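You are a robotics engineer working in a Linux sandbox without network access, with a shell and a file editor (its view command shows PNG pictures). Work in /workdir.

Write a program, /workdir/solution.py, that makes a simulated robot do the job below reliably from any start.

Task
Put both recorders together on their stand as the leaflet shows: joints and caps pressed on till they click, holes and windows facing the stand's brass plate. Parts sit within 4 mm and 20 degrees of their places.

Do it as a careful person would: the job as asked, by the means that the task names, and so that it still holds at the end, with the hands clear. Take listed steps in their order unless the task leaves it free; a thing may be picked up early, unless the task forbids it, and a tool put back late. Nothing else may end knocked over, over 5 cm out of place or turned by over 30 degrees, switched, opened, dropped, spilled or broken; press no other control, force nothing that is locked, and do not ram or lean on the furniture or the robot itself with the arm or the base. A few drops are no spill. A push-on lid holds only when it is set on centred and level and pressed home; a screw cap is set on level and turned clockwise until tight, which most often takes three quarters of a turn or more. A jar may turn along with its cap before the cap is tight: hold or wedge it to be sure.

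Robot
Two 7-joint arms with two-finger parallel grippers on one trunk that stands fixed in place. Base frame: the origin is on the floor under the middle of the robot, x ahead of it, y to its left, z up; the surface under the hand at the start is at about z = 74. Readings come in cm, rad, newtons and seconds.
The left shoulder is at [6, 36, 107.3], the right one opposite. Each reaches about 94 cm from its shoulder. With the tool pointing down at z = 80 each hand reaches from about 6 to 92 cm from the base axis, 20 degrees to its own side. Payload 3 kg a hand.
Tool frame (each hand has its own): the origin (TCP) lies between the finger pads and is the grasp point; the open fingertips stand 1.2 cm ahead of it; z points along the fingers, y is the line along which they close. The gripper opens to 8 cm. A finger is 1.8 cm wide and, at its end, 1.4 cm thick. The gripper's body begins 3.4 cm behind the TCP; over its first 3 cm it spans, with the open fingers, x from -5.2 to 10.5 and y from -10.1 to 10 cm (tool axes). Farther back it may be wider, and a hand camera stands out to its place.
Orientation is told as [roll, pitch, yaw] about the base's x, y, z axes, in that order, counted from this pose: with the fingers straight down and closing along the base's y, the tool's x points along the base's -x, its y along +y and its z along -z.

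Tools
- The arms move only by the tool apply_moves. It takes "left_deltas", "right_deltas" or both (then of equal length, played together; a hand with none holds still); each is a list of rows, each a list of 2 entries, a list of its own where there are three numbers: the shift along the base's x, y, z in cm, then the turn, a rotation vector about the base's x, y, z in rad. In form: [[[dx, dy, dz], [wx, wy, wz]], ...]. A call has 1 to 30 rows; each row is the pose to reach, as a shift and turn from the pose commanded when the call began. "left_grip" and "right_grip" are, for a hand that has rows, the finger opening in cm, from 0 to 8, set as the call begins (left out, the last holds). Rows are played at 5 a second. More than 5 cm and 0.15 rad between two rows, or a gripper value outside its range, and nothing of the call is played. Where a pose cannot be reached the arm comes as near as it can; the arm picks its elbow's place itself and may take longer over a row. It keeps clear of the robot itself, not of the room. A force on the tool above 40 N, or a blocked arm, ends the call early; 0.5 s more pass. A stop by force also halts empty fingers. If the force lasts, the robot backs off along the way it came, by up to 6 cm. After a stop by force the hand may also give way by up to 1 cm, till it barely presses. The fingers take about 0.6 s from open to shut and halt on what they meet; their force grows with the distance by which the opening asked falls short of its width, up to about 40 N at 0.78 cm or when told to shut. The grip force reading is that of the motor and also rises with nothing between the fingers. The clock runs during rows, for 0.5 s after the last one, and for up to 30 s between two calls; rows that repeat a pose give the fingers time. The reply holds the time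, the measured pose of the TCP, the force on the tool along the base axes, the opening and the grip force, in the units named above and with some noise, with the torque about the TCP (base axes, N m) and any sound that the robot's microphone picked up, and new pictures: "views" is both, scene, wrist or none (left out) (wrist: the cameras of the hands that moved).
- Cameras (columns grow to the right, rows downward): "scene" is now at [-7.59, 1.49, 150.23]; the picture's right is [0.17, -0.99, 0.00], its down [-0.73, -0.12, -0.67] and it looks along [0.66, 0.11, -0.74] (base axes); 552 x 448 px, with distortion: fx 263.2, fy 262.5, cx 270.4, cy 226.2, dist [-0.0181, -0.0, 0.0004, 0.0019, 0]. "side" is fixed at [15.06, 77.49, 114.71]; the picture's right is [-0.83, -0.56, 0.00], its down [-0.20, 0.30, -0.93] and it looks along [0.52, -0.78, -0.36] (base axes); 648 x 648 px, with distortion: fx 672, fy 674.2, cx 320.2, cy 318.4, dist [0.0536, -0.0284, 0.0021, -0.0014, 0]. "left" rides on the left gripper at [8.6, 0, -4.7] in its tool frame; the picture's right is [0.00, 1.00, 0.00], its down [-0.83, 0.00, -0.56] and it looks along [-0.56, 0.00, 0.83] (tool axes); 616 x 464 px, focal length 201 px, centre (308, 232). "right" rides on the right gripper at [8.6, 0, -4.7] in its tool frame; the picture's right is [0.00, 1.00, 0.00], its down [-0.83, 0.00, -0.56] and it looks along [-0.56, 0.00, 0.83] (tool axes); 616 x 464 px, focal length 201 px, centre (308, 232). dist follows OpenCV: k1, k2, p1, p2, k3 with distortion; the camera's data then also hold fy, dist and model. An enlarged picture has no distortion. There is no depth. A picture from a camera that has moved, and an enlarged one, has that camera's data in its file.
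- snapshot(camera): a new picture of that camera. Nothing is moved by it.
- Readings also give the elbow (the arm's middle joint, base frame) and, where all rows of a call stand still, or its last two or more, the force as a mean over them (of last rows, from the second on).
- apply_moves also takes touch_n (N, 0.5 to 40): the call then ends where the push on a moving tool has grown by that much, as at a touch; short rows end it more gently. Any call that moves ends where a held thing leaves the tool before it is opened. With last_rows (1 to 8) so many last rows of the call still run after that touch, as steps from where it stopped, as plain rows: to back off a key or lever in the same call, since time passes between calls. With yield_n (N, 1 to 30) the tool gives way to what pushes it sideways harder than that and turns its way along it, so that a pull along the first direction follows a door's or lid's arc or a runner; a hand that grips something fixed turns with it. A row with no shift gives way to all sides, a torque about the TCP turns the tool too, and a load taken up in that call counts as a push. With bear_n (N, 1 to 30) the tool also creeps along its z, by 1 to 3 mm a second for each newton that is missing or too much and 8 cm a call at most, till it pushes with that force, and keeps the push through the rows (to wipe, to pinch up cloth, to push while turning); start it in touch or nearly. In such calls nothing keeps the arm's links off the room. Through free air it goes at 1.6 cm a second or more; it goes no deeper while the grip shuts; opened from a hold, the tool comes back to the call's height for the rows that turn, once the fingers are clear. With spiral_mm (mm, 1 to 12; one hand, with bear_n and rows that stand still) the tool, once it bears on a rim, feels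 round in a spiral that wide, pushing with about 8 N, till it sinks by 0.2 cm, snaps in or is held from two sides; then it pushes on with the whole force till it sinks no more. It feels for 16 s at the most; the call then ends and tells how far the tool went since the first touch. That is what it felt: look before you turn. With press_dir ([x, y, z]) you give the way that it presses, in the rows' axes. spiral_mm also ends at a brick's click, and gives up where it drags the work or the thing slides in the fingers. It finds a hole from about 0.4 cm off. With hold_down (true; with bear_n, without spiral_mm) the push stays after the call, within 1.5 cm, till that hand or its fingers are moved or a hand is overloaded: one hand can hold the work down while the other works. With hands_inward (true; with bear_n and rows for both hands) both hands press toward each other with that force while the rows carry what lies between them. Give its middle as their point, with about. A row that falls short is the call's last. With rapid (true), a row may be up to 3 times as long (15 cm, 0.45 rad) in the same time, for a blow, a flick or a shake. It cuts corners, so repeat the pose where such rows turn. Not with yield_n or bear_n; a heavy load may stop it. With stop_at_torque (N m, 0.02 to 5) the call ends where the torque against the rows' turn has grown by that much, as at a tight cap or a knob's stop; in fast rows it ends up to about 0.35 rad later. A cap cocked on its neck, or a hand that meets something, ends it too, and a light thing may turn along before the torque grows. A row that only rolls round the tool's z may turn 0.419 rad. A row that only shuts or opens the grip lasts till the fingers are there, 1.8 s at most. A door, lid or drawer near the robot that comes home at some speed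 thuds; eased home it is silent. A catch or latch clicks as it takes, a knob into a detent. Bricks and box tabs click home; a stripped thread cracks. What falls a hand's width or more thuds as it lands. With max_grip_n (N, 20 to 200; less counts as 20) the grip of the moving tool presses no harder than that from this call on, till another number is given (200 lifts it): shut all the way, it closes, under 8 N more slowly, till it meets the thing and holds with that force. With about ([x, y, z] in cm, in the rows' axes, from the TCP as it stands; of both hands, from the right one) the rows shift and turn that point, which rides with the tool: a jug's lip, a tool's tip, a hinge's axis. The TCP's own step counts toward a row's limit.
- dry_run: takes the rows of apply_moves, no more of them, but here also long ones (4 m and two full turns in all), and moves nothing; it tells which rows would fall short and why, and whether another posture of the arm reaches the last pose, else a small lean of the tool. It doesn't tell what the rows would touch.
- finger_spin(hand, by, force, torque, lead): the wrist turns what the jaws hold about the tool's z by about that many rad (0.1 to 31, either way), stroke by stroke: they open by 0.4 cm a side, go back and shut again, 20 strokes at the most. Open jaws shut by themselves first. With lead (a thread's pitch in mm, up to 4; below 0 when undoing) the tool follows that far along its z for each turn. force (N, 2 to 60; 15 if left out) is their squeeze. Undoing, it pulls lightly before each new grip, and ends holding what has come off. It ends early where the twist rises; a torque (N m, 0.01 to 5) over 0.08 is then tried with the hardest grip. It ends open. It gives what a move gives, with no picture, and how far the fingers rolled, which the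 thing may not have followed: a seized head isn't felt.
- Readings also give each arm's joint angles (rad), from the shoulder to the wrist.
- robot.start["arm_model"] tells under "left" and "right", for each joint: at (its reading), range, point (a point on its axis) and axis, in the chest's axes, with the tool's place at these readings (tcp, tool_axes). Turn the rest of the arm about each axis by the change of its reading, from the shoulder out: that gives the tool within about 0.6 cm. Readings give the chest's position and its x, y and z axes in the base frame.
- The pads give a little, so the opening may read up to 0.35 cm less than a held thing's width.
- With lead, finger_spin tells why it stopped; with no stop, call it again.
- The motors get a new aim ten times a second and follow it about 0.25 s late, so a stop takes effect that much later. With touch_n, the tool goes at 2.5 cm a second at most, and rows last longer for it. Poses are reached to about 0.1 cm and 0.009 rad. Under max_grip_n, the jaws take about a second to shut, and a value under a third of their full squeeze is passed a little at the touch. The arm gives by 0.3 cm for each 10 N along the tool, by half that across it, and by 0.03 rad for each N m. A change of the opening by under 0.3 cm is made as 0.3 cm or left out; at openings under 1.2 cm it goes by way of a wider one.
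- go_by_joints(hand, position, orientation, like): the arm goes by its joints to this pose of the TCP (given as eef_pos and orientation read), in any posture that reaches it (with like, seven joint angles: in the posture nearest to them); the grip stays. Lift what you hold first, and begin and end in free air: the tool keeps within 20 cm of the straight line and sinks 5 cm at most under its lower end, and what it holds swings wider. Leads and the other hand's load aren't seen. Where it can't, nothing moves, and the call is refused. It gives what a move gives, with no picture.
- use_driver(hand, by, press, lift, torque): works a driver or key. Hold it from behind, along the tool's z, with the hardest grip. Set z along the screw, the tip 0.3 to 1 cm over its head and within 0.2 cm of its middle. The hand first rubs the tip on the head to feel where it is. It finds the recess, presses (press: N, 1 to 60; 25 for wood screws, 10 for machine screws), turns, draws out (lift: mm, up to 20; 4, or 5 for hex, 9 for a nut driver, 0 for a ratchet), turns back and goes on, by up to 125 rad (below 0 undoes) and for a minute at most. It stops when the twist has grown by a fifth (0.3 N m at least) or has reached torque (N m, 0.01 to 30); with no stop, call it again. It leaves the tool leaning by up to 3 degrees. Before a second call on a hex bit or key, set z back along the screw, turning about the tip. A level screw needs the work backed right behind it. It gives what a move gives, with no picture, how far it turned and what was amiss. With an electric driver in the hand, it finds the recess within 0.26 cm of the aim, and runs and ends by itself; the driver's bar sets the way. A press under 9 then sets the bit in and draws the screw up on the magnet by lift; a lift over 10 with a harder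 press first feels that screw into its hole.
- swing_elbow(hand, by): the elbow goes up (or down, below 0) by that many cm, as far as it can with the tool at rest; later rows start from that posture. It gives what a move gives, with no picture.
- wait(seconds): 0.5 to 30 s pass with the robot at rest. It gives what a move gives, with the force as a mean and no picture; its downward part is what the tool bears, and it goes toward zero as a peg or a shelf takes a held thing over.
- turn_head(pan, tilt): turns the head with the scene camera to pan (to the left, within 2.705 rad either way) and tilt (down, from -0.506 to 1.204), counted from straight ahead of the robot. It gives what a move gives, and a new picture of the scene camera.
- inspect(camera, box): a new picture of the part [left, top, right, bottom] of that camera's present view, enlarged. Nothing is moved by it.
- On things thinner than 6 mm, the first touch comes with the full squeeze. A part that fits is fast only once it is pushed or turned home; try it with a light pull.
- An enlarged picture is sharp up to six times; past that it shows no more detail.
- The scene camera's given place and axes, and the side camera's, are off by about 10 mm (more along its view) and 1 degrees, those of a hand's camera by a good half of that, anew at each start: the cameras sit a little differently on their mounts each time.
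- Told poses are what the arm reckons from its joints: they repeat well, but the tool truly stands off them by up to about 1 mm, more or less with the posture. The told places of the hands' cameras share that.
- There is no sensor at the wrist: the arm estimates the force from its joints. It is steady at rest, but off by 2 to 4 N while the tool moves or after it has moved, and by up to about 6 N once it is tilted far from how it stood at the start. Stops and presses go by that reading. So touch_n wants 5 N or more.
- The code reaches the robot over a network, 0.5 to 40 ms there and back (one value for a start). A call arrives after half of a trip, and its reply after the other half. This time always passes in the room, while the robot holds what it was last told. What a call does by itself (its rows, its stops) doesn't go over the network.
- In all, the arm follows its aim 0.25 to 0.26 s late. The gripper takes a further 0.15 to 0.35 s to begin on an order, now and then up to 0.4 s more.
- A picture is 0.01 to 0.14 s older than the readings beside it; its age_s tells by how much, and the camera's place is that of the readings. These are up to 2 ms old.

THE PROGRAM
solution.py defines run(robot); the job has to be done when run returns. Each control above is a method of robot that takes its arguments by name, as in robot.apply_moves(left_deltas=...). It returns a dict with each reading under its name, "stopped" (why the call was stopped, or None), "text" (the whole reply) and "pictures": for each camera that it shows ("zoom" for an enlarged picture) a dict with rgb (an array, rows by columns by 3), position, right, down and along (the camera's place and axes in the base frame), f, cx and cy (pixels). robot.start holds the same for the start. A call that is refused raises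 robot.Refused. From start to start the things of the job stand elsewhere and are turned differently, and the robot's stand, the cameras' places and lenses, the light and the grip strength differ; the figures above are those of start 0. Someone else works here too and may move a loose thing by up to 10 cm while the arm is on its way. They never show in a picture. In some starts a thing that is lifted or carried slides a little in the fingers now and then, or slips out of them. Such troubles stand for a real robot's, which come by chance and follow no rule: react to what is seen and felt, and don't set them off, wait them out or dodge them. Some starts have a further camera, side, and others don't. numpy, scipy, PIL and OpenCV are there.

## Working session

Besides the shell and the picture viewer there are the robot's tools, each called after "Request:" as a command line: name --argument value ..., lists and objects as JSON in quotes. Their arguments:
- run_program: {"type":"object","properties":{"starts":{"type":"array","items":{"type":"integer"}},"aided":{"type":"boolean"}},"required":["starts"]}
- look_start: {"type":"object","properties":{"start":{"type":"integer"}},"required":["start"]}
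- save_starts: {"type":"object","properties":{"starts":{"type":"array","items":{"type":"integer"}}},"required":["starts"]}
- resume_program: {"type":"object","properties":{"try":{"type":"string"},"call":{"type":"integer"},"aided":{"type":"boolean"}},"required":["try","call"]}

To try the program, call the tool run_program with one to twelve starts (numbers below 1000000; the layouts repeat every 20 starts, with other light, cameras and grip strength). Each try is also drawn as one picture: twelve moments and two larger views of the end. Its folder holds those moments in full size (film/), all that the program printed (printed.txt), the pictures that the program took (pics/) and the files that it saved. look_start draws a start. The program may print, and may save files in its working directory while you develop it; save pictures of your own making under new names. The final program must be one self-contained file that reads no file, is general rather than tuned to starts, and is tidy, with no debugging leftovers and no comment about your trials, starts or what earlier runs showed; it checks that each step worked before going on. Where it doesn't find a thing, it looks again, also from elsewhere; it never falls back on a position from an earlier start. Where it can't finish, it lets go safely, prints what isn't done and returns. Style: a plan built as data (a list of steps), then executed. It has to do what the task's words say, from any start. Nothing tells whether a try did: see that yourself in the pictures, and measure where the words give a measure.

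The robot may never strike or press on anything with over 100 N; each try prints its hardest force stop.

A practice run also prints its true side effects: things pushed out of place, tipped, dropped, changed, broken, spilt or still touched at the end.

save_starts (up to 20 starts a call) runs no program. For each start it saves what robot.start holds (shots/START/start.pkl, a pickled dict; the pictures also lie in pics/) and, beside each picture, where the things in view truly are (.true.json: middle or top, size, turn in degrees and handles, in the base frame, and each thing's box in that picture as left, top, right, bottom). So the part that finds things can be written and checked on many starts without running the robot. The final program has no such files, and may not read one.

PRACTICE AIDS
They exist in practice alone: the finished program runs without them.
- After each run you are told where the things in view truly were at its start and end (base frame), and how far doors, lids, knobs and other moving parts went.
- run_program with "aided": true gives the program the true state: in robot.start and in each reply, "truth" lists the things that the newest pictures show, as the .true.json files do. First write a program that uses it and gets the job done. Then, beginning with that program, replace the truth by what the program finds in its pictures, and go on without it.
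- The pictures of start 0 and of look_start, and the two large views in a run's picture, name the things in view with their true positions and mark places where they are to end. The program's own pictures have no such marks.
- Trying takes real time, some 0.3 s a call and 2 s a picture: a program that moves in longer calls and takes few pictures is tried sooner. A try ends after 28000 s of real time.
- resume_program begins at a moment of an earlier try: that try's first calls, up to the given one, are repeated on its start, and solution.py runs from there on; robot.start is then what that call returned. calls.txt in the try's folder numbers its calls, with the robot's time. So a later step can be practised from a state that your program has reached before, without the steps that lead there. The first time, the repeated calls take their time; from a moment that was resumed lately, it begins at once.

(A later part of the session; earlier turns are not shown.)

View /tmp/a.png

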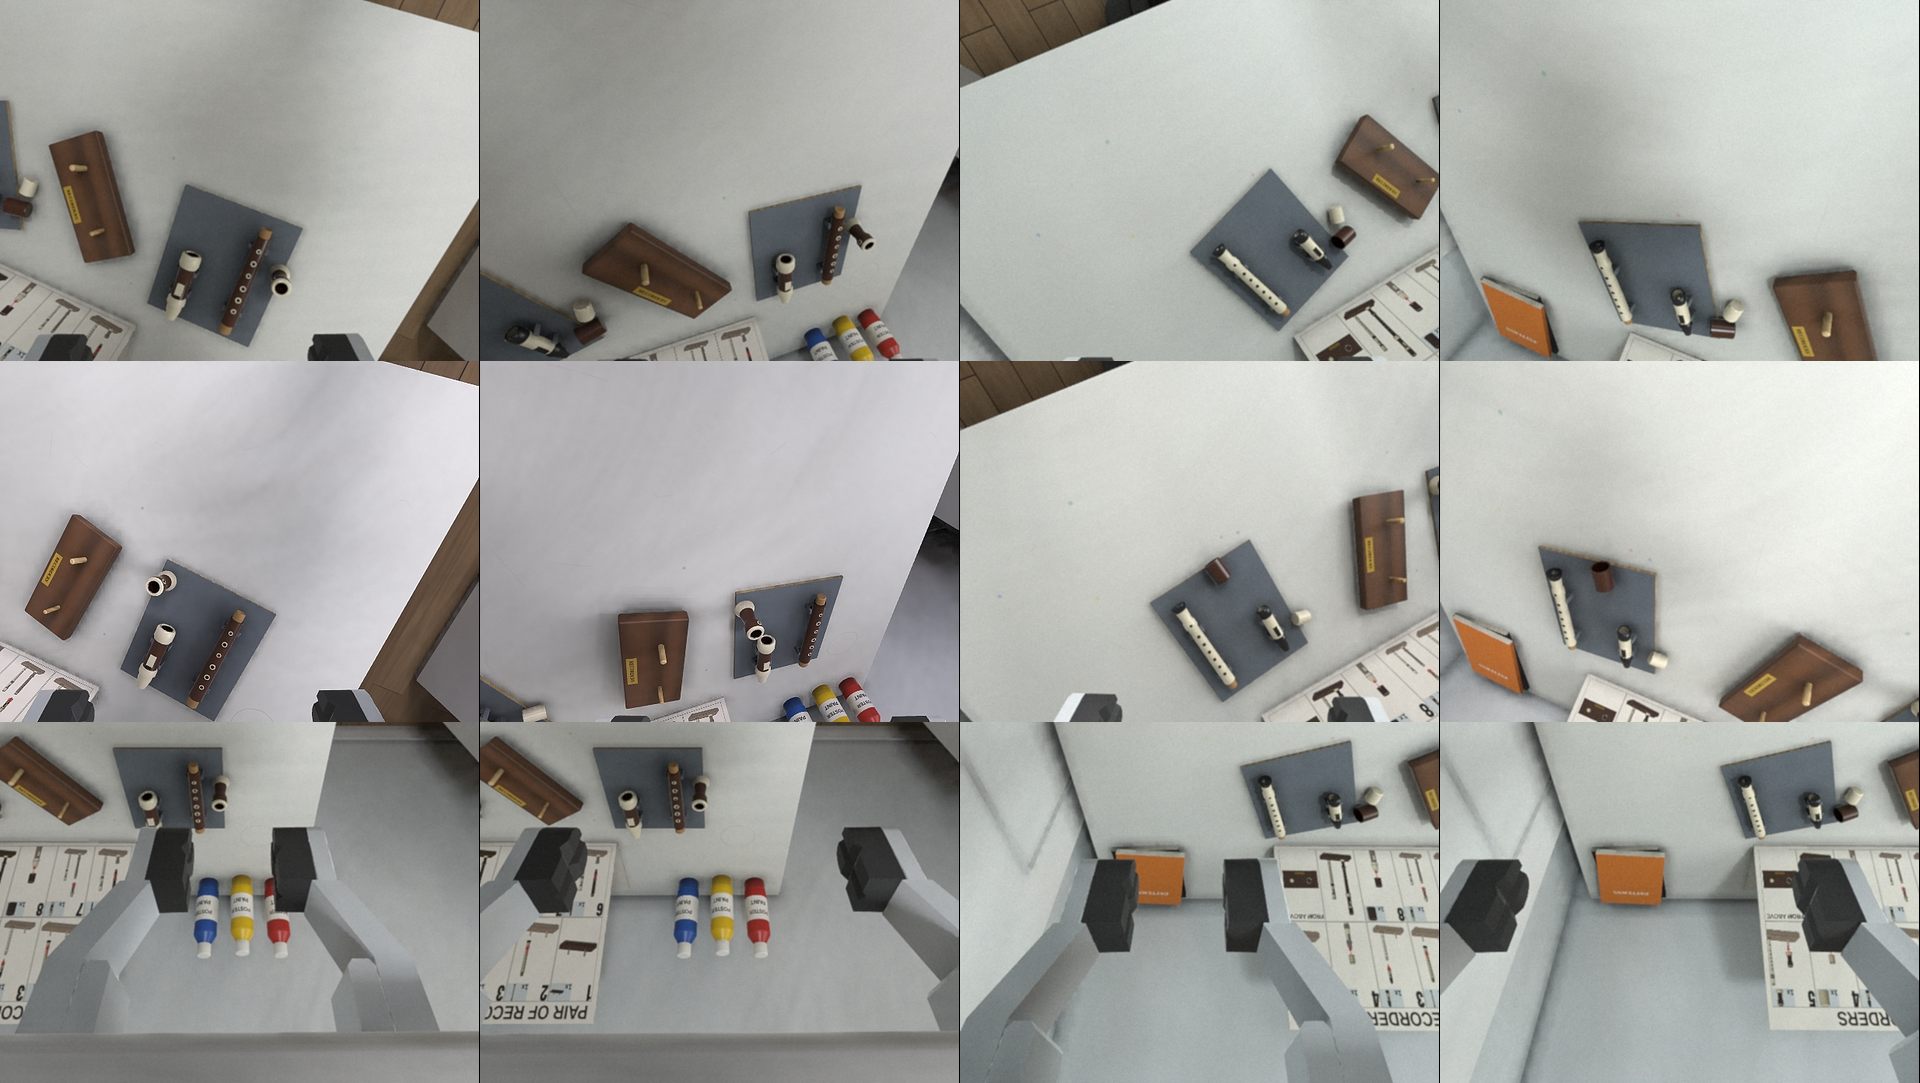

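Request:
run_program --starts '[23,24,25,26,27,28,29,30,31,32,33,34]' --aided true

```text
start 23: the program ran to its end; ended at 28 s after 20 calls; force stops 0; side effects: none; picture: runs/014_start23/film.png
truly, at the start (base frame, cm): recorder stand middle [59.4, 8.4, 76.9], turned 0.0 degrees; cream body joint middle [61.1, -28.0, 76.4], turned -78.0 degrees; brown foot joint middle [66.2, 16.9, 75.4], turned -15.0 degrees; cream head joint middle [62.8, -16.5, 76.4], turned -78.0 degrees; cream mouthpiece cap middle [70.0, -20.8, 75.7], turned 159.0 degrees; brown body joint middle [59.8, 36.4, 76.6], turned -102.0 degrees; brown head joint middle [62.5, 26.7, 76.7], turned -102.0 degrees; brown mouthpiece cap middle [52.8, -16.5, 76.0], turned -120.0 degrees; sopranino parts board middle [59.9, -22.2, 75.2], turned -78.0 degrees; descant parts board middle [59.2, 31.9, 75.3], turned -102.0 degrees; recorder leaflet middle [87.0, 2.4, 87.3], turned -86.0 degrees; yellow paint bottle middle [91.8, 41.3, 81.8], turned -82.0 degrees; blue paint bottle middle [93.0, 33.1, 81.8], turned -68.0 degrees
truly, at the end (base frame, cm): recorder stand middle [59.4, 8.4, 76.9], turned 0.0 degrees; cream body joint middle [61.1, -28.0, 76.4], turned -78.0 degrees; brown foot joint middle [66.2, 16.9, 75.4], turned -15.0 degrees; cream head joint middle [62.8, -16.5, 76.4], turned -78.0 degrees; cream mouthpiece cap middle [70.0, -20.8, 75.7], turned 159.0 degrees; brown body joint middle [59.8, 36.4, 76.6], turned -102.0 degrees; brown head joint middle [62.5, 26.7, 76.7], turned -102.0 degrees; brown mouthpiece cap middle [52.8, -16.5, 76.0], turned -120.0 degrees; closet door middle [27.7, -66.6, 105.6], slid to 88.0 (shut 0.0, open 88.0); descant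 parts board middle [59.2, 31.9, 75.3], turned -102.0 degrees
truly, parts that move: closet door slides from 0 (shut) to 880 (open) mm: 880 at the start, 880 to 880 on the way, 880 at the end
left [ 0.815 -0.641 -0.785] [-0.011 -0.002 -0.002] [1.0, 1.0]
right [-0.028  0.235 -0.874] [-0.011  0.021 -0.02 ] [0.203125, 0.3125]
[-0.128  0.165  0.978] [-0.264  0.325  0.318  1.581  0.211  1.543  0.311]
[-0.602 -0.279  0.748] [-0.199 -0.188  0.848  2.297 -0.314  1.047  0.763]
[-0.114 -0.192  0.975] [-0.07   0.316  0.03   1.592  0.354  1.557  0.321]
[-0.63   0.291  0.72 ] [-0.028 -0.312  0.785  2.313 -0.264  1.148  0.759]

start 24: the program ran to its end; ended at 27 s after 20 calls; force stops 0; side effects: none; picture: runs/014_start24/film.png
truly, at the start (base frame, cm): recorder stand middle [63.2, 0.8, 76.9], turned 122.0 degrees; cream body joint middle [68.1, -30.0, 76.4], turned -96.0 degrees; brown foot joint middle [60.7, 12.7, 76.9], turned -60.0 degrees; cream head joint middle [73.2, -19.5, 76.4], turned -96.0 degrees; cream mouthpiece cap middle [63.5, -16.0, 75.7], turned 76.0 degrees; brown body joint middle [68.2, 30.0, 76.6], turned -90.0 degrees; brown head joint middle [72.9, 21.0, 76.7], turned -90.0 degrees; brown mouthpiece cap middle [54.7, -25.3, 75.7], turned -82.0 degrees; descant parts board middle [68.5, 25.5, 75.3], turned -90.0 degrees; sopranino parts board middle [68.7, -24.1, 75.2], turned -96.0 degrees; blue paint bottle middle [103.0, 28.1, 81.8], turned -68.0 degrees; yellow paint bottle middle [101.8, 36.3, 81.8], turned -82.0 degrees
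truly, at the end (base frame, cm): recorder stand middle [63.2, 0.8, 76.9], turned 122.0 degrees; cream body joint middle [68.1, -30.0, 76.4], turned -96.0 degrees; brown foot joint middle [60.7, 12.7, 76.9], turned -60.0 degrees; cream head joint middle [73.2, -19.5, 76.4], turned -96.0 degrees; cream mouthpiece cap middle [63.5, -16.0, 75.7], turned 76.0 degrees; brown body joint middle [68.2, 30.0, 76.6], turned -90.0 degrees; brown head joint middle [72.9, 21.0, 76.7], turned -90.0 degrees; brown mouthpiece cap middle [54.7, -25.3, 75.7], turned -82.0 degrees; closet door middle [37.7, -71.6, 105.6], slid to 88.0 (shut 0.0, open 88.0)
truly, parts that move: closet door slides from 0 (shut) to 880 (open) mm: 880 at the start, 880 to 880 on the way, 880 at the end
left [ 0.604 -0.164 -0.411] [ 0.002  0.001 -0.003] [1.0, 1.0]
right [-0.063 -0.044  0.194] [0.001 0.002 0.001] [1.0, 1.0]
[-0.127  0.165  0.978] [-0.26   0.325  0.312  1.583  0.215  1.543  0.309]
[-0.602 -0.28   0.748] [-0.194 -0.187  0.845  2.299 -0.312  1.042  0.759]
[-0.115 -0.192  0.975] [-0.07   0.314  0.031  1.597  0.358  1.555  0.318]
[-0.63   0.29   0.721] [-0.026 -0.312  0.787  2.313 -0.262  1.152  0.759]

start 25: the program ran to its end; ended at 27 s after 20 calls; force stops 0; side effects: none; picture: runs/014_start25/film.png
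truly, at the start (base frame, cm): recorder stand middle [65.1, 0.9, 76.9], turned -14.0 degrees; cream body joint middle [75.1, -31.8, 76.4], turned -99.0 degrees; brown foot joint middle [82.0, 34.0, 77.5], turned 73.0 degrees; cream head joint middle [80.8, -21.7, 76.4], turned -99.0 degrees; cream mouthpiece cap middle [82.5, -27.2, 75.7], turned 177.0 degrees; brown body joint middle [75.6, 31.8, 76.6], turned -115.0 degrees; brown head joint middle [76.0, 21.7, 76.7], turned -115.0 degrees; brown mouthpiece cap middle [76.5, -26.6, 76.0], turned -171.0 degrees; sopranino parts board middle [76.1, -26.0, 75.2], turned -99.0 degrees; descant parts board middle [73.9, 27.5, 75.3], turned -115.0 degrees
truly, at the end (base frame, cm): recorder stand middle [65.1, 0.9, 76.9], turned -14.0 degrees; cream body joint middle [75.1, -31.8, 76.4], turned -99.0 degrees; brown foot joint middle [82.0, 34.0, 77.5], turned 73.0 degrees; cream head joint middle [80.8, -21.7, 76.4], turned -99.0 degrees; cream mouthpiece cap middle [82.5, -27.2, 75.7], turned 177.0 degrees; brown body joint middle [75.6, 31.8, 76.6], turned -115.0 degrees; brown head joint middle [76.0, 21.7, 76.7], turned -115.0 degrees; brown mouthpiece cap middle [76.5, -26.6, 76.0], turned -171.0 degrees; closet door middle [42.7, -71.6, 105.6], slid to 88.0 (shut 0.0, open 88.0)
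truly, parts that move: closet door slides from 0 (shut) to 880 (open) mm: 880 at the start, 880 to 880 on the way, 880 at the end
left [-0.03  -0.173 -0.028] [0.001 0.005 0.002] [1.0, 1.0]
right [-0.415  0.093  0.44 ] [-0.011 -0.002  0.004] [0.9523809523809523, 1.0]
[-0.129  0.164  0.978] [-0.265  0.321  0.318  1.588  0.215  1.538  0.312]
[-0.602 -0.278  0.748] [-0.206 -0.192  0.852  2.302 -0.304  1.038  0.752]
[-0.115 -0.191  0.975] [-0.068  0.316  0.028  1.592  0.356  1.56   0.316]
[-0.63   0.29   0.721] [-0.026 -0.311  0.784  2.311 -0.262  1.155  0.757]

start 26: the program ran to its end; ended at 29 s after 23 calls; force stops 0; side effects: none; picture: runs/014_start26/film.png
truly, at the start (base frame, cm): recorder stand middle [56.3, -7.1, 76.9], turned -23.0 degrees; cream body joint middle [60.2, -41.8, 76.4], turned -85.0 degrees; brown foot joint middle [47.6, 2.8, 75.4], turned 159.0 degrees; cream head joint middle [63.1, -30.5, 76.4], turned -85.0 degrees; cream mouthpiece cap middle [60.3, -21.2, 75.1], turned 83.0 degrees; brown body joint middle [58.2, 20.0, 76.6], turned -90.0 degrees; brown head joint middle [62.9, 11.0, 76.7], turned -90.0 degrees; brown mouthpiece cap middle [50.6, -33.9, 76.0], turned -24.0 degrees; descant parts board middle [58.5, 15.5, 75.3], turned -90.0 degrees; sopranino parts board middle [59.7, -35.9, 75.2], turned -85.0 degrees; blue paint bottle middle [93.0, 18.1, 81.8], turned -68.0 degrees; yellow paint bottle middle [91.8, 26.3, 81.8], turned -82.0 degrees; red paint bottle middle [93.0, 34.5, 81.8], turned -96.0 degrees; recorder leaflet middle [87.9, -10.3, 87.3], turned -89.0 degrees
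truly, at the end (base frame, cm): recorder stand middle [56.3, -7.1, 76.9], turned -23.0 degrees; cream body joint middle [60.2, -41.8, 76.4], turned -85.0 degrees; brown foot joint middle [47.6, 2.8, 75.4], turned 159.0 degrees; cream head joint middle [63.1, -30.5, 76.4], turned -85.0 degrees; cream mouthpiece cap middle [60.3, -21.2, 75.1], turned 83.0 degrees; brown body joint middle [58.2, 20.0, 76.6], turned -90.0 degrees; brown head joint middle [62.9, 11.0, 76.7], turned -90.0 degrees; brown mouthpiece cap middle [50.6, -33.9, 76.0], turned -24.0 degrees; closet door middle [27.7, -81.6, 105.6], slid to 88.0 (shut 0.0, open 88.0); sopranino parts board middle [59.7, -35.9, 75.2], turned -85.0 degrees
truly, parts that move: closet door slides from 0 (shut) to 880 (open) mm: 880 at the start, 880 to 880 on the way, 880 at the end
left [-0.29   1.233 -0.673] [0.006 0.002 0.019] [0.1875, 0.1875]
right [ 0.551  1.057 -1.   ] [-0.004 -0.012  0.   ] [0.34375, 0.3125]
[-0.105  0.151  0.983] [ 0.668 -0.267 -0.686  2.396  0.597  0.717  1.627]
[-0.598 -0.279  0.752] [ 0.335 -0.386  0.218  2.546 -0.166  0.784  1.203]
[-0.104 -0.155  0.982] [ 0.719 -0.201 -0.374  2.293 -0.539  0.85  -1.457]
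[-0.483  0.342  0.806] [ 0.962  0.075  0.038  2.314 -1.093  1.33  -0.562]

start 27: the program ran to its end; ended at 28 s after 21 calls; force stops 0; side effects: none; picture: runs/014_start27/film.png
truly, at the start (base frame, cm): recorder stand middle [58.2, 6.7, 76.9], turned 6.0 degrees; cream body joint middle [58.3, -21.7, 76.4], turned -98.0 degrees; brown foot joint middle [55.3, 25.4, 77.5], turned 120.0 degrees; cream head joint middle [63.9, -11.4, 76.4], turned -98.0 degrees; cream mouthpiece cap middle [40.0, -21.9, 75.1], turned 7.0 degrees; brown body joint middle [62.4, 37.0, 76.6], turned -98.0 degrees; brown head joint middle [65.7, 27.4, 76.7], turned -98.0 degrees; brown mouthpiece cap middle [66.9, -16.1, 76.0], turned 76.0 degrees; sopranino parts board middle [59.2, -15.9, 75.2], turned -98.0 degrees; descant parts board middle [62.0, 32.4, 75.3], turned -98.0 degrees; recorder leaflet middle [88.7, 2.1, 87.3], turned -87.0 degrees
truly, at the end (base frame, cm): recorder stand middle [58.2, 6.7, 76.9], turned 6.0 degrees; cream body joint middle [58.3, -21.7, 76.4], turned -98.0 degrees; brown foot joint middle [55.3, 25.4, 77.5], turned 120.0 degrees; cream head joint middle [63.9, -11.4, 76.4], turned -98.0 degrees; cream mouthpiece cap middle [40.0, -21.9, 75.1], turned 7.0 degrees; brown body joint middle [62.4, 37.0, 76.6], turned -98.0 degrees; brown head joint middle [65.7, 27.4, 76.7], turned -98.0 degrees; brown mouthpiece cap middle [66.9, -16.1, 76.0], turned 76.0 degrees; closet door middle [27.7, -61.6, 105.6], slid to 88.0 (shut 0.0, open 88.0)
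truly, parts that move: closet door slides from 0 (shut) to 880 (open) mm: 880 at the start, 880 to 880 on the way, 880 at the end
left [ 0.379 -0.069 -1.886] [-0.001  0.006 -0.   ] [1.0, 1.0]
right [-0.842 -1.011 -0.769] [ 0.01   0.003 -0.003] [0.3333333333333333, 0.47619047619047616]
[-0.127  0.164  0.978] [-0.267  0.318  0.318  1.581  0.22   1.552  0.312]
[-0.603 -0.278  0.748] [-0.168 -0.202  0.822  2.306 -0.302  1.047  0.757]
[-0.104 -0.156  0.982] [ 0.705 -0.204 -0.363  2.299 -0.538  0.843 -1.454]
[-0.482  0.344  0.805] [ 0.949  0.073  0.051  2.314 -1.089  1.333 -0.562]

start 28: the program ran to its end; ended at 28 s after 20 calls; force stops 0; side effects: none; picture: runs/014_start28/film.png
truly, at the start (base frame, cm): recorder stand middle [66.9, 7.9, 76.9], turned -81.0 degrees; cream body joint middle [68.8, -25.6, 76.4], turned -86.0 degrees; brown foot joint middle [61.6, 21.9, 77.5], turned -17.0 degrees; cream head joint middle [72.1, -14.4, 76.4], turned -86.0 degrees; cream mouthpiece cap middle [65.1, -9.8, 75.5], turned 4.0 degrees; brown body joint middle [68.6, 34.1, 76.6], turned -90.0 degrees; brown head joint middle [73.2, 25.1, 76.7], turned -90.0 degrees; brown mouthpiece cap middle [57.6, -12.1, 76.0], turned 81.0 degrees; descant parts board middle [68.9, 29.6, 75.3], turned -90.0 degrees; sopranino parts board middle [68.5, -19.7, 75.2], turned -86.0 degrees
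truly, at the end (base frame, cm): recorder stand middle [66.9, 7.9, 76.9], turned -81.0 degrees; cream body joint middle [68.8, -25.6, 76.4], turned -86.0 degrees; brown foot joint middle [61.6, 21.9, 77.5], turned -17.0 degrees; cream head joint middle [72.1, -14.4, 76.4], turned -86.0 degrees; cream mouthpiece cap middle [65.1, -9.8, 75.5], turned 4.0 degrees; brown body joint middle [68.6, 34.1, 76.6], turned -90.0 degrees; brown head joint middle [73.2, 25.1, 76.7], turned -90.0 degrees; brown mouthpiece cap middle [57.6, -12.1, 76.0], turned 81.0 degrees; closet door middle [37.7, -66.6, 105.6], slid to 88.0 (shut 0.0, open 88.0)
truly, parts that move: closet door slides from 0 (shut) to 880 (open) mm: 880 at the start, 880 to 880 on the way, 880 at the end
left [ 0.363  0.058 -0.216] [0.017 0.005 0.   ] [0.390625, 0.265625]
right [0.307 0.656 0.182] [-0.004 -0.001  0.007] [1.0, 1.0]
[-0.128  0.162  0.978] [-0.255  0.321  0.307  1.587  0.215  1.541  0.311]
[-0.603 -0.281  0.747] [-0.197 -0.19   0.85   2.3   -0.316  1.042  0.766]
[-0.116 -0.19   0.975] [-0.07   0.314  0.031  1.593  0.358  1.557  0.321]
[-0.629  0.292  0.721] [-0.024 -0.307  0.785  2.307 -0.265  1.155  0.761]

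start 29: the program ran to its end; ended at 27 s after 20 calls; force stops 0; side effects: none; picture: runs/014_start29/film.png
truly, at the start (base frame, cm): recorder stand middle [59.5, -1.8, 76.9], turned -19.0 degrees; cream body joint middle [65.2, -30.8, 76.4], turned -97.0 degrees; brown foot joint middle [60.5, 18.3, 77.5], turned -113.0 degrees; cream head joint middle [70.5, -20.3, 76.4], turned -97.0 degrees; cream mouthpiece cap middle [53.4, -14.7, 75.1], turned 6.0 degrees; brown body joint middle [68.7, 30.2, 76.6], turned -87.0 degrees; brown head joint middle [73.9, 21.5, 76.7], turned -87.0 degrees; brown mouthpiece cap middle [73.1, -9.2, 75.4], turned -111.0 degrees; sopranino parts board middle [66.0, -24.8, 75.2], turned -97.0 degrees; descant parts board middle [69.3, 25.7, 75.3], turned -87.0 degrees; recorder leaflet middle [93.9, -7.5, 87.3], turned -89.0 degrees
truly, at the end (base frame, cm): recorder stand middle [59.5, -1.8, 76.9], turned -19.0 degrees; cream body joint middle [65.2, -30.8, 76.4], turned -97.0 degrees; brown foot joint middle [60.5, 18.3, 77.5], turned -113.0 degrees; cream head joint middle [70.5, -20.3, 76.4], turned -97.0 degrees; cream mouthpiece cap middle [53.4, -14.7, 75.1], turned 6.0 degrees; brown body joint middle [68.7, 30.2, 76.6], turned -87.0 degrees; brown head joint middle [73.9, 21.5, 76.7], turned -87.0 degrees; brown mouthpiece cap middle [73.1, -9.2, 75.4], turned -111.0 degrees; closet door middle [32.7, -71.6, 105.6], slid to 88.0 (shut 0.0, open 88.0)
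truly, parts that move: closet door slides from 0 (shut) to 880 (open) mm: 880 at the start, 880 to 880 on the way, 880 at the end
left [ 0.082  0.176 -0.148] [-0.008  0.001 -0.002] [1.0, 1.0]
right [ 0.273  0.486 -0.572] [-0.01   0.002 -0.008] [0.953125, 0.890625]
[-0.128  0.164  0.978] [-0.265  0.323  0.316  1.585  0.216  1.543  0.309]
[-0.603 -0.278  0.747] [-0.183 -0.192  0.833  2.304 -0.314  1.042  0.759]
[-0.116 -0.192  0.975] [-0.068  0.314  0.024  1.595  0.363  1.557  0.318]
[-0.629  0.291  0.721] [-0.021 -0.311  0.775  2.313 -0.262  1.148  0.757]

start 30: the program ran to its end; ended at 27 s after 21 calls; force stops 0; side effects: none; picture: runs/014_start30/film.png
truly, at the start (base frame, cm): recorder stand middle [69.6, -5.0, 76.9], turned -128.0 degrees; cream body joint middle [74.4, -37.3, 76.4], turned -92.0 degrees; brown foot joint middle [72.9, 9.6, 75.4], turned 161.0 degrees; cream head joint middle [78.8, -26.4, 76.4], turned -92.0 degrees; cream mouthpiece cap middle [85.2, -21.3, 75.4], turned -154.0 degrees; brown body joint middle [75.7, 26.4, 76.6], turned -98.0 degrees; brown head joint middle [79.0, 16.8, 76.7], turned -98.0 degrees; brown mouthpiece cap middle [83.9, -31.5, 76.0], turned 44.0 degrees; descant parts board middle [75.3, 21.9, 75.3], turned -98.0 degrees; sopranino parts board middle [74.7, -31.3, 75.2], turned -92.0 degrees
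truly, at the end (base frame, cm): recorder stand middle [69.6, -5.0, 76.9], turned -128.0 degrees; cream body joint middle [74.4, -37.3, 76.4], turned -92.0 degrees; brown foot joint middle [72.9, 9.6, 75.4], turned 161.0 degrees; cream head joint middle [78.8, -26.4, 76.4], turned -92.0 degrees; cream mouthpiece cap middle [85.2, -21.3, 75.4], turned -154.0 degrees; brown body joint middle [75.7, 26.4, 76.6], turned -98.0 degrees; brown head joint middle [79.0, 16.8, 76.7], turned -98.0 degrees; brown mouthpiece cap middle [83.9, -31.5, 76.0], turned 44.0 degrees; closet door middle [42.7, -76.6, 105.6], slid to 88.0 (shut 0.0, open 88.0)
truly, parts that move: closet door slides from 0 (shut) to 880 (open) mm: 880 at the start, 880 to 880 on the way, 880 at the end
left [-0.073  0.134 -0.311] [-0.002  0.004 -0.009] [1.0, 1.0]
right [-0.523 -0.386 -0.782] [-0.002 -0.004 -0.004] [0.953125, 0.96875]
[-0.127  0.165  0.978] [-0.286  0.325  0.34   1.585  0.209  1.541  0.314]
[-0.603 -0.281  0.746] [-0.188 -0.194  0.84   2.304 -0.311  1.04   0.759]
[-0.105 -0.156  0.982] [ 0.71  -0.197 -0.363  2.295 -0.541  0.845 -1.45 ]
[-0.481  0.345  0.806] [ 0.956  0.082  0.044  2.306 -1.091  1.337 -0.565]

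start 31: the program ran to its end; ended at 27 s after 20 calls; force stops 0; side effects: none; picture: runs/014_start31/film.png
truly, at the start (base frame, cm): recorder stand middle [70.4, -3.0, 76.9], turned -40.0 degrees; cream body joint middle [68.5, -36.7, 76.4], turned -97.0 degrees; brown foot joint middle [76.1, 6.8, 75.4], turned -177.0 degrees; cream head joint middle [73.7, -26.2, 76.4], turned -97.0 degrees; cream mouthpiece cap middle [59.6, -23.4, 75.7], turned 99.0 degrees; brown body joint middle [68.9, 25.4, 76.6], turned -93.0 degrees; brown head joint middle [73.0, 16.1, 76.7], turned -93.0 degrees; brown mouthpiece cap middle [71.9, -31.6, 76.0], turned 87.0 degrees; descant parts board middle [68.9, 20.8, 75.3], turned -93.0 degrees; sopranino parts board middle [69.2, -30.8, 75.2], turned -97.0 degrees
truly, at the end (base frame, cm): recorder stand middle [70.4, -3.0, 76.9], turned -40.0 degrees; cream body joint middle [68.5, -36.7, 76.4], turned -97.0 degrees; brown foot joint middle [76.1, 6.8, 75.4], turned -177.0 degrees; cream head joint middle [73.7, -26.2, 76.4], turned -97.0 degrees; cream mouthpiece cap middle [59.6, -23.4, 75.7], turned 99.0 degrees; brown body joint middle [68.9, 25.4, 76.6], turned -93.0 degrees; brown head joint middle [73.0, 16.1, 76.7], turned -93.0 degrees; brown mouthpiece cap middle [71.9, -31.6, 76.0], turned 87.0 degrees; closet door middle [37.7, -76.6, 105.6], slid to 88.0 (shut 0.0, open 88.0)
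truly, parts that move: closet door slides from 0 (shut) to 880 (open) mm: 880 at the start, 880 to 880 on the way, 880 at the end
left [ 0.446 -0.332 -0.916] [ 0.008 -0.004  0.016] [1.0, 1.0]
right [-0.69 -0.4  -0.65] [-0.     0.006 -0.006] [0.3125, 0.5]
[-0.127  0.166  0.978] [-0.246  0.321  0.293  1.585  0.223  1.541  0.302]
[-0.603 -0.279  0.748] [-0.188 -0.188  0.84   2.3   -0.311  1.045  0.759]
[-0.115 -0.192  0.975] [-0.072  0.311  0.03   1.6    0.358  1.552  0.318]
[-0.629  0.292  0.721] [-0.028 -0.309  0.785  2.309 -0.264  1.157  0.761]

start 32: the program crashed; ended at 7 s after 5 calls; force stops 0; side effects: none; picture: runs/014_start32/film.png
truly, at the start (base frame, cm): recorder stand middle [66.8, -11.9, 76.9], turned 19.0 degrees; cream body joint middle [74.3, -40.4, 76.4], turned -87.0 degrees; brown foot joint middle [67.2, 7.4, 77.5], turned -89.0 degrees; cream head joint middle [77.7, -29.2, 76.4], turned -87.0 degrees; cream mouthpiece cap middle [60.7, -28.0, 75.1], turned 8.0 degrees; brown body joint middle [76.4, 20.1, 76.6], turned -90.0 degrees; brown head joint middle [81.1, 11.1, 76.7], turned -90.0 degrees; brown mouthpiece cap middle [85.7, -29.9, 75.8], turned -70.0 degrees; closet door middle [42.7, -81.6, 105.6], slid to 88.0 (shut 0.0, open 88.0); descant parts board middle [76.7, 15.5, 75.3], turned -90.0 degrees
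truly, at the end (base frame, cm): recorder stand middle [66.8, -11.9, 76.9], turned 19.0 degrees; cream body joint middle [74.3, -40.4, 76.4], turned -87.0 degrees; brown foot joint middle [67.2, 7.4, 77.5], turned -89.0 degrees; cream head joint middle [77.7, -29.2, 76.4], turned -87.0 degrees; cream mouthpiece cap middle [60.7, -28.0, 75.1], turned 8.0 degrees; brown body joint middle [76.4, 20.1, 76.6], turned -90.0 degrees; brown head joint middle [81.1, 11.1, 76.7], turned -90.0 degrees; brown mouthpiece cap middle [85.7, -29.9, 75.8], turned -70.0 degrees; closet door middle [42.7, -81.6, 105.6], slid to 88.0 (shut 0.0, open 88.0)
truly, parts that move: closet door slides from 0 (shut) to 880 (open) mm: 880 at the start, 880 to 880 on the way, 880 at the end
left [ 0.331 -0.448 -1.491] [-0.013 -0.004  0.006] [1.0, 1.0]
Traceback (most recent call last):
  File "solution.py", line 1005, in run
    a.park(); p = a.calibrate(); print(a.name, a.error[:3, 3], rotvec(a.error[:3, :3]), [f.support for _, f in p])
    ~~~~~~^^
  File "solution.py", line 970, in park
    self.travel_to_any(P[None], np.zeros(1), self.space())
    ~~~~~~~~~~~~~~~~~~^^^^^^^^^^^^^^^^^^^^^^^^^^^^^^^^^^^^
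  File "solution.py", line 958, in travel_to_any
    raise Trouble(f"the {self.name} arm cannot get there")
<run_path>.Trouble: the right arm cannot get there

start 33: the program ran to its end; ended at 27 s after 20 calls; force stops 0; side effects: none; picture: runs/014_start33/film.png
truly, at the start (base frame, cm): recorder stand middle [71.4, 2.6, 76.9], turned 114.0 degrees; cream body joint middle [73.4, -26.5, 76.4], turned -90.0 degrees; brown foot joint middle [70.1, 25.7, 77.5], turned 108.0 degrees; cream head joint middle [77.4, -15.5, 76.4], turned -90.0 degrees; cream mouthpiece cap middle [81.6, -20.0, 75.7], turned -65.0 degrees; brown body joint middle [73.9, 31.5, 76.6], turned -82.0 degrees; brown head joint middle [79.6, 23.2, 76.7], turned -82.0 degrees; brown mouthpiece cap middle [63.3, -19.3, 76.0], turned 178.0 degrees; descant parts board middle [74.7, 27.0, 75.3], turned -82.0 degrees; sopranino parts board middle [73.5, -20.5, 75.2], turned -90.0 degrees
truly, at the end (base frame, cm): recorder stand middle [71.4, 2.6, 76.9], turned 114.0 degrees; cream body joint middle [73.4, -26.5, 76.4], turned -90.0 degrees; brown foot joint middle [70.1, 25.7, 77.5], turned 108.0 degrees; cream head joint middle [77.4, -15.5, 76.4], turned -90.0 degrees; cream mouthpiece cap middle [81.6, -20.0, 75.7], turned -65.0 degrees; brown body joint middle [73.9, 31.5, 76.6], turned -82.0 degrees; brown head joint middle [79.6, 23.2, 76.7], turned -82.0 degrees; brown mouthpiece cap middle [63.3, -19.3, 76.0], turned 178.0 degrees; closet door middle [42.7, -66.6, 105.6], slid to 88.0 (shut 0.0, open 88.0)
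truly, parts that move: closet door slides from 0 (shut) to 880 (open) mm: 880 at the start, 880 to 880 on the way, 880 at the end
left [-0.164 -0.417 -0.649] [-0.004 -0.008  0.003] [1.0, 1.0]
right [-0.019 -0.153 -1.686] [-0.01   0.007 -0.003] [0.953125, 0.90625]
[-0.128  0.164  0.978] [-0.257  0.323  0.309  1.583  0.216  1.545  0.307]
[-0.602 -0.28   0.748] [-0.192 -0.192  0.84   2.302 -0.307  1.038  0.756]
[-0.116 -0.191  0.975] [-0.07   0.309  0.028  1.597  0.361  1.555  0.318]
[-0.63   0.291  0.72 ] [ 0.002 -0.311  0.759  2.313 -0.267  1.155  0.764]

start 34: the program ran to its end; ended at 27 s after 20 calls; force stops 0; side effects: none; picture: runs/014_start34/film.png
truly, at the start (base frame, cm): recorder stand middle [58.5, 4.7, 76.9], turned -157.0 degrees; cream body joint middle [63.4, -21.8, 76.4], turned -88.0 degrees; brown foot joint middle [65.7, 16.5, 75.4], turned 155.0 degrees; cream head joint middle [66.9, -10.6, 76.4], turned -88.0 degrees; cream mouthpiece cap middle [62.7, -17.2, 75.7], turned -39.0 degrees; brown body joint middle [63.6, 36.1, 76.6], turned -101.0 degrees; brown head joint middle [66.5, 26.4, 76.7], turned -101.0 degrees; brown mouthpiece cap middle [51.3, -19.3, 75.8], turned -84.0 degrees; descant parts board middle [63.1, 31.6, 75.3], turned -101.0 degrees; sopranino parts board middle [63.2, -15.8, 75.2], turned -88.0 degrees
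truly, at the end (base frame, cm): recorder stand middle [58.5, 4.7, 76.9], turned -157.0 degrees; cream body joint middle [63.4, -21.8, 76.4], turned -88.0 degrees; brown foot joint middle [65.7, 16.5, 75.4], turned 155.0 degrees; cream head joint middle [66.9, -10.6, 76.4], turned -88.0 degrees; cream mouthpiece cap middle [62.7, -17.2, 75.7], turned -39.0 degrees; brown body joint middle [63.6, 36.1, 76.6], turned -101.0 degrees; brown head joint middle [66.5, 26.4, 76.7], turned -101.0 degrees; brown mouthpiece cap middle [51.3, -19.3, 75.8], turned -84.0 degrees; closet door middle [32.7, -66.6, 105.6], slid to 88.0 (shut 0.0, open 88.0)
truly, parts that move: closet door slides from 0 (shut) to 880 (open) mm: 880 at the start, 880 to 880 on the way, 880 at the end
left [-0.062  0.328  0.192] [-0.021  0.004  0.002] [1.0, 1.0]
right [-0.309  0.358 -0.788] [ 0.006 -0.    -0.005] [0.875, 0.953125]
[-0.127  0.165  0.978] [-0.281  0.326  0.335  1.583  0.213  1.543  0.314]
[-0.603 -0.281  0.747] [-0.195 -0.19   0.846  2.3   -0.312  1.042  0.757]
[-0.117 -0.191  0.975] [-0.068  0.312  0.026  1.599  0.358  1.553  0.318]
[-0.629  0.291  0.721] [-0.026 -0.311  0.782  2.313 -0.265  1.15   0.759]
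```

Request:
run_program --starts '[35,36,37,38,39,20]' --aided true

```text
start 35: the program ran to its end; ended at 27 s after 21 calls; force stops 0; side effects: none; picture: runs/015_start35/film.png
truly, at the start (base frame, cm): recorder stand middle [70.0, -7.2, 76.9], turned 92.0 degrees; cream body joint middle [68.8, -36.4, 76.4], turned -100.0 degrees; brown foot joint middle [70.6, 26.0, 77.5], turned -170.0 degrees; cream head joint middle [74.7, -26.3, 76.4], turned -100.0 degrees; cream mouthpiece cap middle [76.7, -30.4, 75.7], turned 171.0 degrees; brown body joint middle [69.0, 20.9, 76.6], turned -77.0 degrees; brown head joint middle [75.5, 13.2, 76.7], turned -77.0 degrees; brown mouthpiece cap middle [61.3, -21.6, 76.0], turned -161.0 degrees; descant parts board middle [70.3, 16.6, 75.3], turned -77.0 degrees; sopranino parts board middle [69.9, -30.6, 75.2], turned -100.0 degrees
truly, at the end (base frame, cm): recorder stand middle [70.0, -7.2, 76.9], turned 92.0 degrees; cream body joint middle [68.8, -36.4, 76.4], turned -100.0 degrees; brown foot joint middle [70.6, 26.0, 77.5], turned -170.0 degrees; cream head joint middle [74.7, -26.3, 76.4], turned -100.0 degrees; cream mouthpiece cap middle [76.7, -30.4, 75.7], turned 171.0 degrees; brown body joint middle [69.0, 20.9, 76.6], turned -77.0 degrees; brown head joint middle [75.5, 13.2, 76.7], turned -77.0 degrees; brown mouthpiece cap middle [61.3, -21.6, 76.0], turned -161.0 degrees; closet door middle [37.7, -76.6, 105.6], slid to 88.0 (shut 0.0, open 88.0)
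truly, parts that move: closet door slides from 0 (shut) to 880 (open) mm: 880 at the start, 880 to 880 on the way, 880 at the end
left [ 0.01  -0.632 -0.471] [-0.004 -0.004  0.003] [1.0, 1.0]
right [-0.074  0.839  0.8  ] [0.002 0.004 0.006] [1.0, 1.0]
[-0.127  0.164  0.978] [-0.278  0.323  0.333  1.585  0.209  1.538  0.311]
[-0.603 -0.279  0.748] [-0.188 -0.192  0.84   2.302 -0.312  1.044  0.764]
[-0.104 -0.155  0.982] [ 0.705 -0.197 -0.356  2.29  -0.536  0.853 -1.447]
[-0.482  0.344  0.806] [ 0.949  0.079  0.052  2.311 -1.093  1.335 -0.564]

start 36: the program ran to its end; ended at 26 s after 20 calls; force stops 0; side effects: none; picture: runs/015_start36/film.png
truly, at the start (base frame, cm): recorder stand middle [57.7, 2.8, 76.9], turned 4.0 degrees; cream body joint middle [64.4, -27.0, 76.4], turned -92.0 degrees; brown foot joint middle [62.9, 24.2, 77.5], turned 35.0 degrees; cream head joint middle [68.8, -16.2, 76.4], turned -92.0 degrees; cream mouthpiece cap middle [68.6, -12.0, 75.7], turned -54.0 degrees; brown body joint middle [66.9, 33.5, 76.6], turned -84.0 degrees; brown head joint middle [72.4, 25.0, 76.7], turned -84.0 degrees; brown mouthpiece cap middle [55.2, -17.5, 76.0], turned 178.0 degrees; sopranino parts board middle [64.7, -21.1, 75.2], turned -92.0 degrees; descant parts board middle [67.6, 29.0, 75.3], turned -84.0 degrees; yellow paint bottle middle [96.8, 41.3, 81.8], turned -82.0 degrees; blue paint bottle middle [98.0, 33.1, 81.8], turned -68.0 degrees
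truly, at the end (base frame, cm): recorder stand middle [57.7, 2.8, 76.9], turned 4.0 degrees; cream body joint middle [64.4, -27.0, 76.4], turned -92.0 degrees; brown foot joint middle [62.9, 24.2, 77.5], turned 35.0 degrees; cream head joint middle [68.8, -16.2, 76.4], turned -92.0 degrees; cream mouthpiece cap middle [68.6, -12.0, 75.7], turned -54.0 degrees; brown body joint middle [66.9, 33.5, 76.6], turned -84.0 degrees; brown head joint middle [72.4, 25.0, 76.7], turned -84.0 degrees; brown mouthpiece cap middle [55.2, -17.5, 76.0], turned 178.0 degrees; closet door middle [32.7, -66.6, 105.6], slid to 88.0 (shut 0.0, open 88.0)
truly, parts that move: closet door slides from 0 (shut) to 880 (open) mm: 880 at the start, 880 to 880 on the way, 880 at the end
left [-0.464  0.315  0.845] [-0.005  0.014 -0.005] [1.0, 1.0]
right [ 0.051 -0.128  0.429] [-0.004  0.006  0.   ] [1.0, 0.9841269841269841]
[-0.128  0.164  0.978] [-0.251  0.319  0.3    1.587  0.222  1.539  0.311]
[-0.603 -0.28   0.747] [-0.197 -0.192  0.846  2.3   -0.312  1.042  0.761]
[-0.115 -0.192  0.975] [-0.068  0.311  0.028  1.6    0.358  1.552  0.318]
[-0.63   0.289  0.721] [-0.012 -0.311  0.771  2.314 -0.269  1.152  0.761]

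start 37: the program ran to its end; ended at 28 s after 21 calls; force stops 0; side effects: none; picture: runs/015_start37/film.png
truly, at the start (base frame, cm): recorder stand middle [64.8, 2.8, 76.9], turned -20.0 degrees; cream body joint middle [64.6, -27.5, 76.4], turned -90.0 degrees; brown foot joint middle [61.1, 37.6, 75.4], turned 27.0 degrees; cream head joint middle [68.6, -16.5, 76.4], turned -90.0 degrees; cream mouthpiece cap middle [50.6, -21.6, 75.1], turned 24.0 degrees; brown body joint middle [65.3, 29.2, 76.6], turned -78.0 degrees; brown head joint middle [71.8, 21.4, 76.7], turned -77.0 degrees; brown mouthpiece cap middle [73.5, -22.9, 76.0], turned 22.0 degrees; sopranino parts board middle [64.7, -21.6, 75.2], turned -90.0 degrees; descant parts board middle [66.6, 24.8, 75.3], turned -78.0 degrees; recorder leaflet middle [92.9, -1.4, 87.3], turned -89.0 degrees
truly, at the end (base frame, cm): recorder stand middle [64.8, 2.8, 76.9], turned -20.0 degrees; cream body joint middle [64.6, -27.5, 76.4], turned -90.0 degrees; brown foot joint middle [61.1, 37.6, 75.4], turned 27.0 degrees; cream head joint middle [68.6, -16.5, 76.4], turned -90.0 degrees; cream mouthpiece cap middle [50.6, -21.6, 75.1], turned 24.0 degrees; brown body joint middle [65.3, 29.2, 76.6], turned -78.0 degrees; brown head joint middle [71.8, 21.4, 76.7], turned -77.0 degrees; brown mouthpiece cap middle [73.5, -22.9, 76.0], turned 22.0 degrees; closet door middle [32.7, -71.6, 105.6], slid to 88.0 (shut 0.0, open 88.0)
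truly, parts that move: closet door slides from 0 (shut) to 880 (open) mm: 880 at the start, 880 to 880 on the way, 880 at the end
left [ 0.505 -0.799 -0.508] [-0.     0.    -0.017] [1.0, 1.0]
right [ 0.144 -0.236 -0.561] [-0.012 -0.006  0.001] [0.984375, 1.0]
[-0.128  0.163  0.978] [-0.264  0.319  0.316  1.59   0.218  1.536  0.314]
[-0.603 -0.279  0.747] [-0.185 -0.197  0.834  2.307 -0.307  1.033  0.759]
[-0.106 -0.155  0.982] [ 0.7   -0.204 -0.358  2.302 -0.541  0.84  -1.452]
[-0.483  0.343  0.805] [ 0.944  0.07   0.056  2.32  -1.093  1.33  -0.56 ]

start 38: the program ran to its end; ended at 26 s after 20 calls; force stops 0; side effects: none; picture: runs/015_start38/film.png
truly, at the start (base frame, cm): recorder stand middle [63.7, -4.1, 76.9], turned -155.0 degrees; cream body joint middle [63.5, -37.3, 76.4], turned -88.0 degrees; brown foot joint middle [61.1, 10.0, 77.5], turned -119.0 degrees; cream head joint middle [67.1, -26.1, 76.4], turned -88.0 degrees; cream mouthpiece cap middle [51.5, -25.5, 75.5], turned 75.0 degrees; brown body joint middle [69.0, 23.4, 76.6], turned -87.0 degrees; brown head joint middle [74.2, 14.7, 76.7], turned -87.0 degrees; brown mouthpiece cap middle [59.8, -21.1, 75.8], turned 25.0 degrees; sopranino parts board middle [63.3, -31.3, 75.2], turned -88.0 degrees; descant parts board middle [69.6, 18.9, 75.3], turned -87.0 degrees; recorder leaflet middle [94.5, -9.2, 87.3], turned -89.0 degrees
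truly, at the end (base frame, cm): recorder stand middle [63.7, -4.1, 76.9], turned -155.0 degrees; cream body joint middle [63.5, -37.3, 76.4], turned -88.0 degrees; brown foot joint middle [61.1, 10.0, 77.5], turned -119.0 degrees; cream head joint middle [67.1, -26.1, 76.4], turned -88.0 degrees; cream mouthpiece cap middle [51.5, -25.5, 75.5], turned 75.0 degrees; brown body joint middle [69.0, 23.4, 76.6], turned -87.0 degrees; brown head joint middle [74.2, 14.7, 76.7], turned -87.0 degrees; brown mouthpiece cap middle [59.8, -21.1, 75.8], turned 25.0 degrees; closet door middle [32.7, -76.6, 105.6], slid to 88.0 (shut 0.0, open 88.0)
truly, parts that move: closet door slides from 0 (shut) to 880 (open) mm: 880 at the start, 880 to 880 on the way, 880 at the end
left [ 0.295  0.401 -0.27 ] [-0.016  0.003 -0.003] [1.0, 1.0]
right [ 0.251 -0.047 -0.477] [-0.     0.001  0.004] [0.984375, 0.984375]
[-0.128  0.165  0.978] [-0.262  0.321  0.312  1.587  0.218  1.539  0.305]
[-0.602 -0.278  0.748] [-0.204 -0.195  0.855  2.302 -0.305  1.04   0.752]
[-0.116 -0.191  0.975] [-0.066  0.312  0.026  1.597  0.361  1.555  0.316]
[-0.63  0.29  0.72] [-0.028 -0.312  0.787  2.314 -0.264  1.152  0.764]

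start 39: the program ran to its end; ended at 27 s after 20 calls; force stops 0; side effects: none; picture: runs/015_start39/film.png
truly, at the start (base frame, cm): recorder stand middle [59.9, -0.7, 76.9], turned 146.0 degrees; cream body joint middle [60.4, -32.5, 76.4], turned -80.0 degrees; brown foot joint middle [57.0, 22.1, 77.5], turned -130.0 degrees; cream head joint middle [62.5, -21.0, 76.4], turned -80.0 degrees; cream mouthpiece cap middle [47.6, -21.6, 75.7], turned 146.0 degrees; brown body joint middle [61.5, 28.2, 76.6], turned -78.0 degrees; brown head joint middle [67.9, 20.4, 76.7], turned -78.0 degrees; brown mouthpiece cap middle [55.1, -21.5, 76.0], turned 107.0 degrees; sopranino parts board middle [59.4, -26.7, 75.2], turned -80.0 degrees; descant parts board middle [62.8, 23.8, 75.3], turned -78.0 degrees; recorder leaflet middle [88.1, -1.4, 87.3], turned -88.0 degrees
truly, at the end (base frame, cm): recorder stand middle [59.9, -0.7, 76.9], turned 146.0 degrees; cream body joint middle [60.4, -32.5, 76.4], turned -80.0 degrees; brown foot joint middle [57.0, 22.1, 77.5], turned -130.0 degrees; cream head joint middle [62.5, -21.0, 76.4], turned -80.0 degrees; cream mouthpiece cap middle [47.6, -21.6, 75.7], turned 146.0 degrees; brown body joint middle [61.5, 28.2, 76.6], turned -78.0 degrees; brown head joint middle [67.9, 20.4, 76.7], turned -78.0 degrees; brown mouthpiece cap middle [55.1, -21.5, 76.0], turned 107.0 degrees; closet door middle [27.7, -71.6, 105.6], slid to 88.0 (shut 0.0, open 88.0)
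truly, parts that move: closet door slides from 0 (shut) to 880 (open) mm: 880 at the start, 880 to 880 on the way, 880 at the end
left [ 0.876 -0.447  0.058] [-0.001 -0.004 -0.005] [1.0, 1.0]
right [ 0.285 -0.113 -0.318] [0.001 0.007 0.011] [0.984375, 0.90625]
[-0.129  0.165  0.978] [-0.274  0.319  0.326  1.592  0.216  1.534  0.307]
[-0.602 -0.278  0.748] [-0.199 -0.194  0.848  2.302 -0.312  1.04   0.754]
[-0.117 -0.193  0.974] [-0.07   0.314  0.028  1.597  0.363  1.552  0.311]
[-0.629  0.291  0.721] [-0.026 -0.307  0.784  2.309 -0.267  1.15   0.761]

start 20: the program ran to its end; ended at 27 s after 20 calls; force stops 0; side effects: none; picture: runs/015_start20/film.png
truly, at the start (base frame, cm): recorder stand middle [56.7, 8.6, 76.9], turned -55.0 degrees; cream body joint middle [63.3, -22.5, 76.4], turned -89.0 degrees; brown foot joint middle [52.2, 27.3, 77.5], turned -106.0 degrees; cream head joint middle [67.1, -11.4, 76.4], turned -89.0 degrees; cream mouthpiece cap middle [73.1, -7.1, 75.7], turned 98.0 degrees; brown body joint middle [63.4, 38.9, 76.6], turned -94.0 degrees; brown head joint middle [67.5, 29.6, 76.7], turned -93.0 degrees; brown mouthpiece cap middle [56.6, -7.2, 76.0], turned 46.0 degrees; descant parts board middle [63.4, 34.4, 75.3], turned -94.0 degrees; sopranino parts board middle [63.3, -16.5, 75.2], turned -89.0 degrees
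truly, at the end (base frame, cm): recorder stand middle [56.7, 8.6, 76.9], turned -55.0 degrees; cream body joint middle [63.3, -22.5, 76.4], turned -89.0 degrees; brown foot joint middle [52.2, 27.3, 77.5], turned -106.0 degrees; cream head joint middle [67.1, -11.4, 76.4], turned -89.0 degrees; cream mouthpiece cap middle [73.1, -7.1, 75.7], turned 98.0 degrees; brown body joint middle [63.4, 38.9, 76.6], turned -94.0 degrees; brown head joint middle [67.5, 29.6, 76.7], turned -93.0 degrees; brown mouthpiece cap middle [56.6, -7.2, 76.0], turned 46.0 degrees; closet door middle [32.7, -61.6, 105.6], slid to 88.0 (shut 0.0, open 88.0)
truly, parts that move: closet door slides from 0 (shut) to 880 (open) mm: 880 at the start, 880 to 880 on the way, 880 at the end
left [0.337 0.566 1.05 ] [-0.003  0.011  0.005] [1.0, 1.0]
right [ 0.605 -0.092 -0.338] [-0.008  0.004  0.001] [0.953125, 0.96875]
[-0.128  0.164  0.978] [-0.246  0.318  0.295  1.588  0.22   1.539  0.305]
[-0.602 -0.279  0.748] [-0.199 -0.195  0.85   2.304 -0.305  1.04   0.756]
[-0.115 -0.191  0.975] [-0.068  0.316  0.028  1.595  0.36   1.552  0.319]
[-0.63  0.29  0.72] [-0.028 -0.309  0.785  2.311 -0.265  1.15   0.763]
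```

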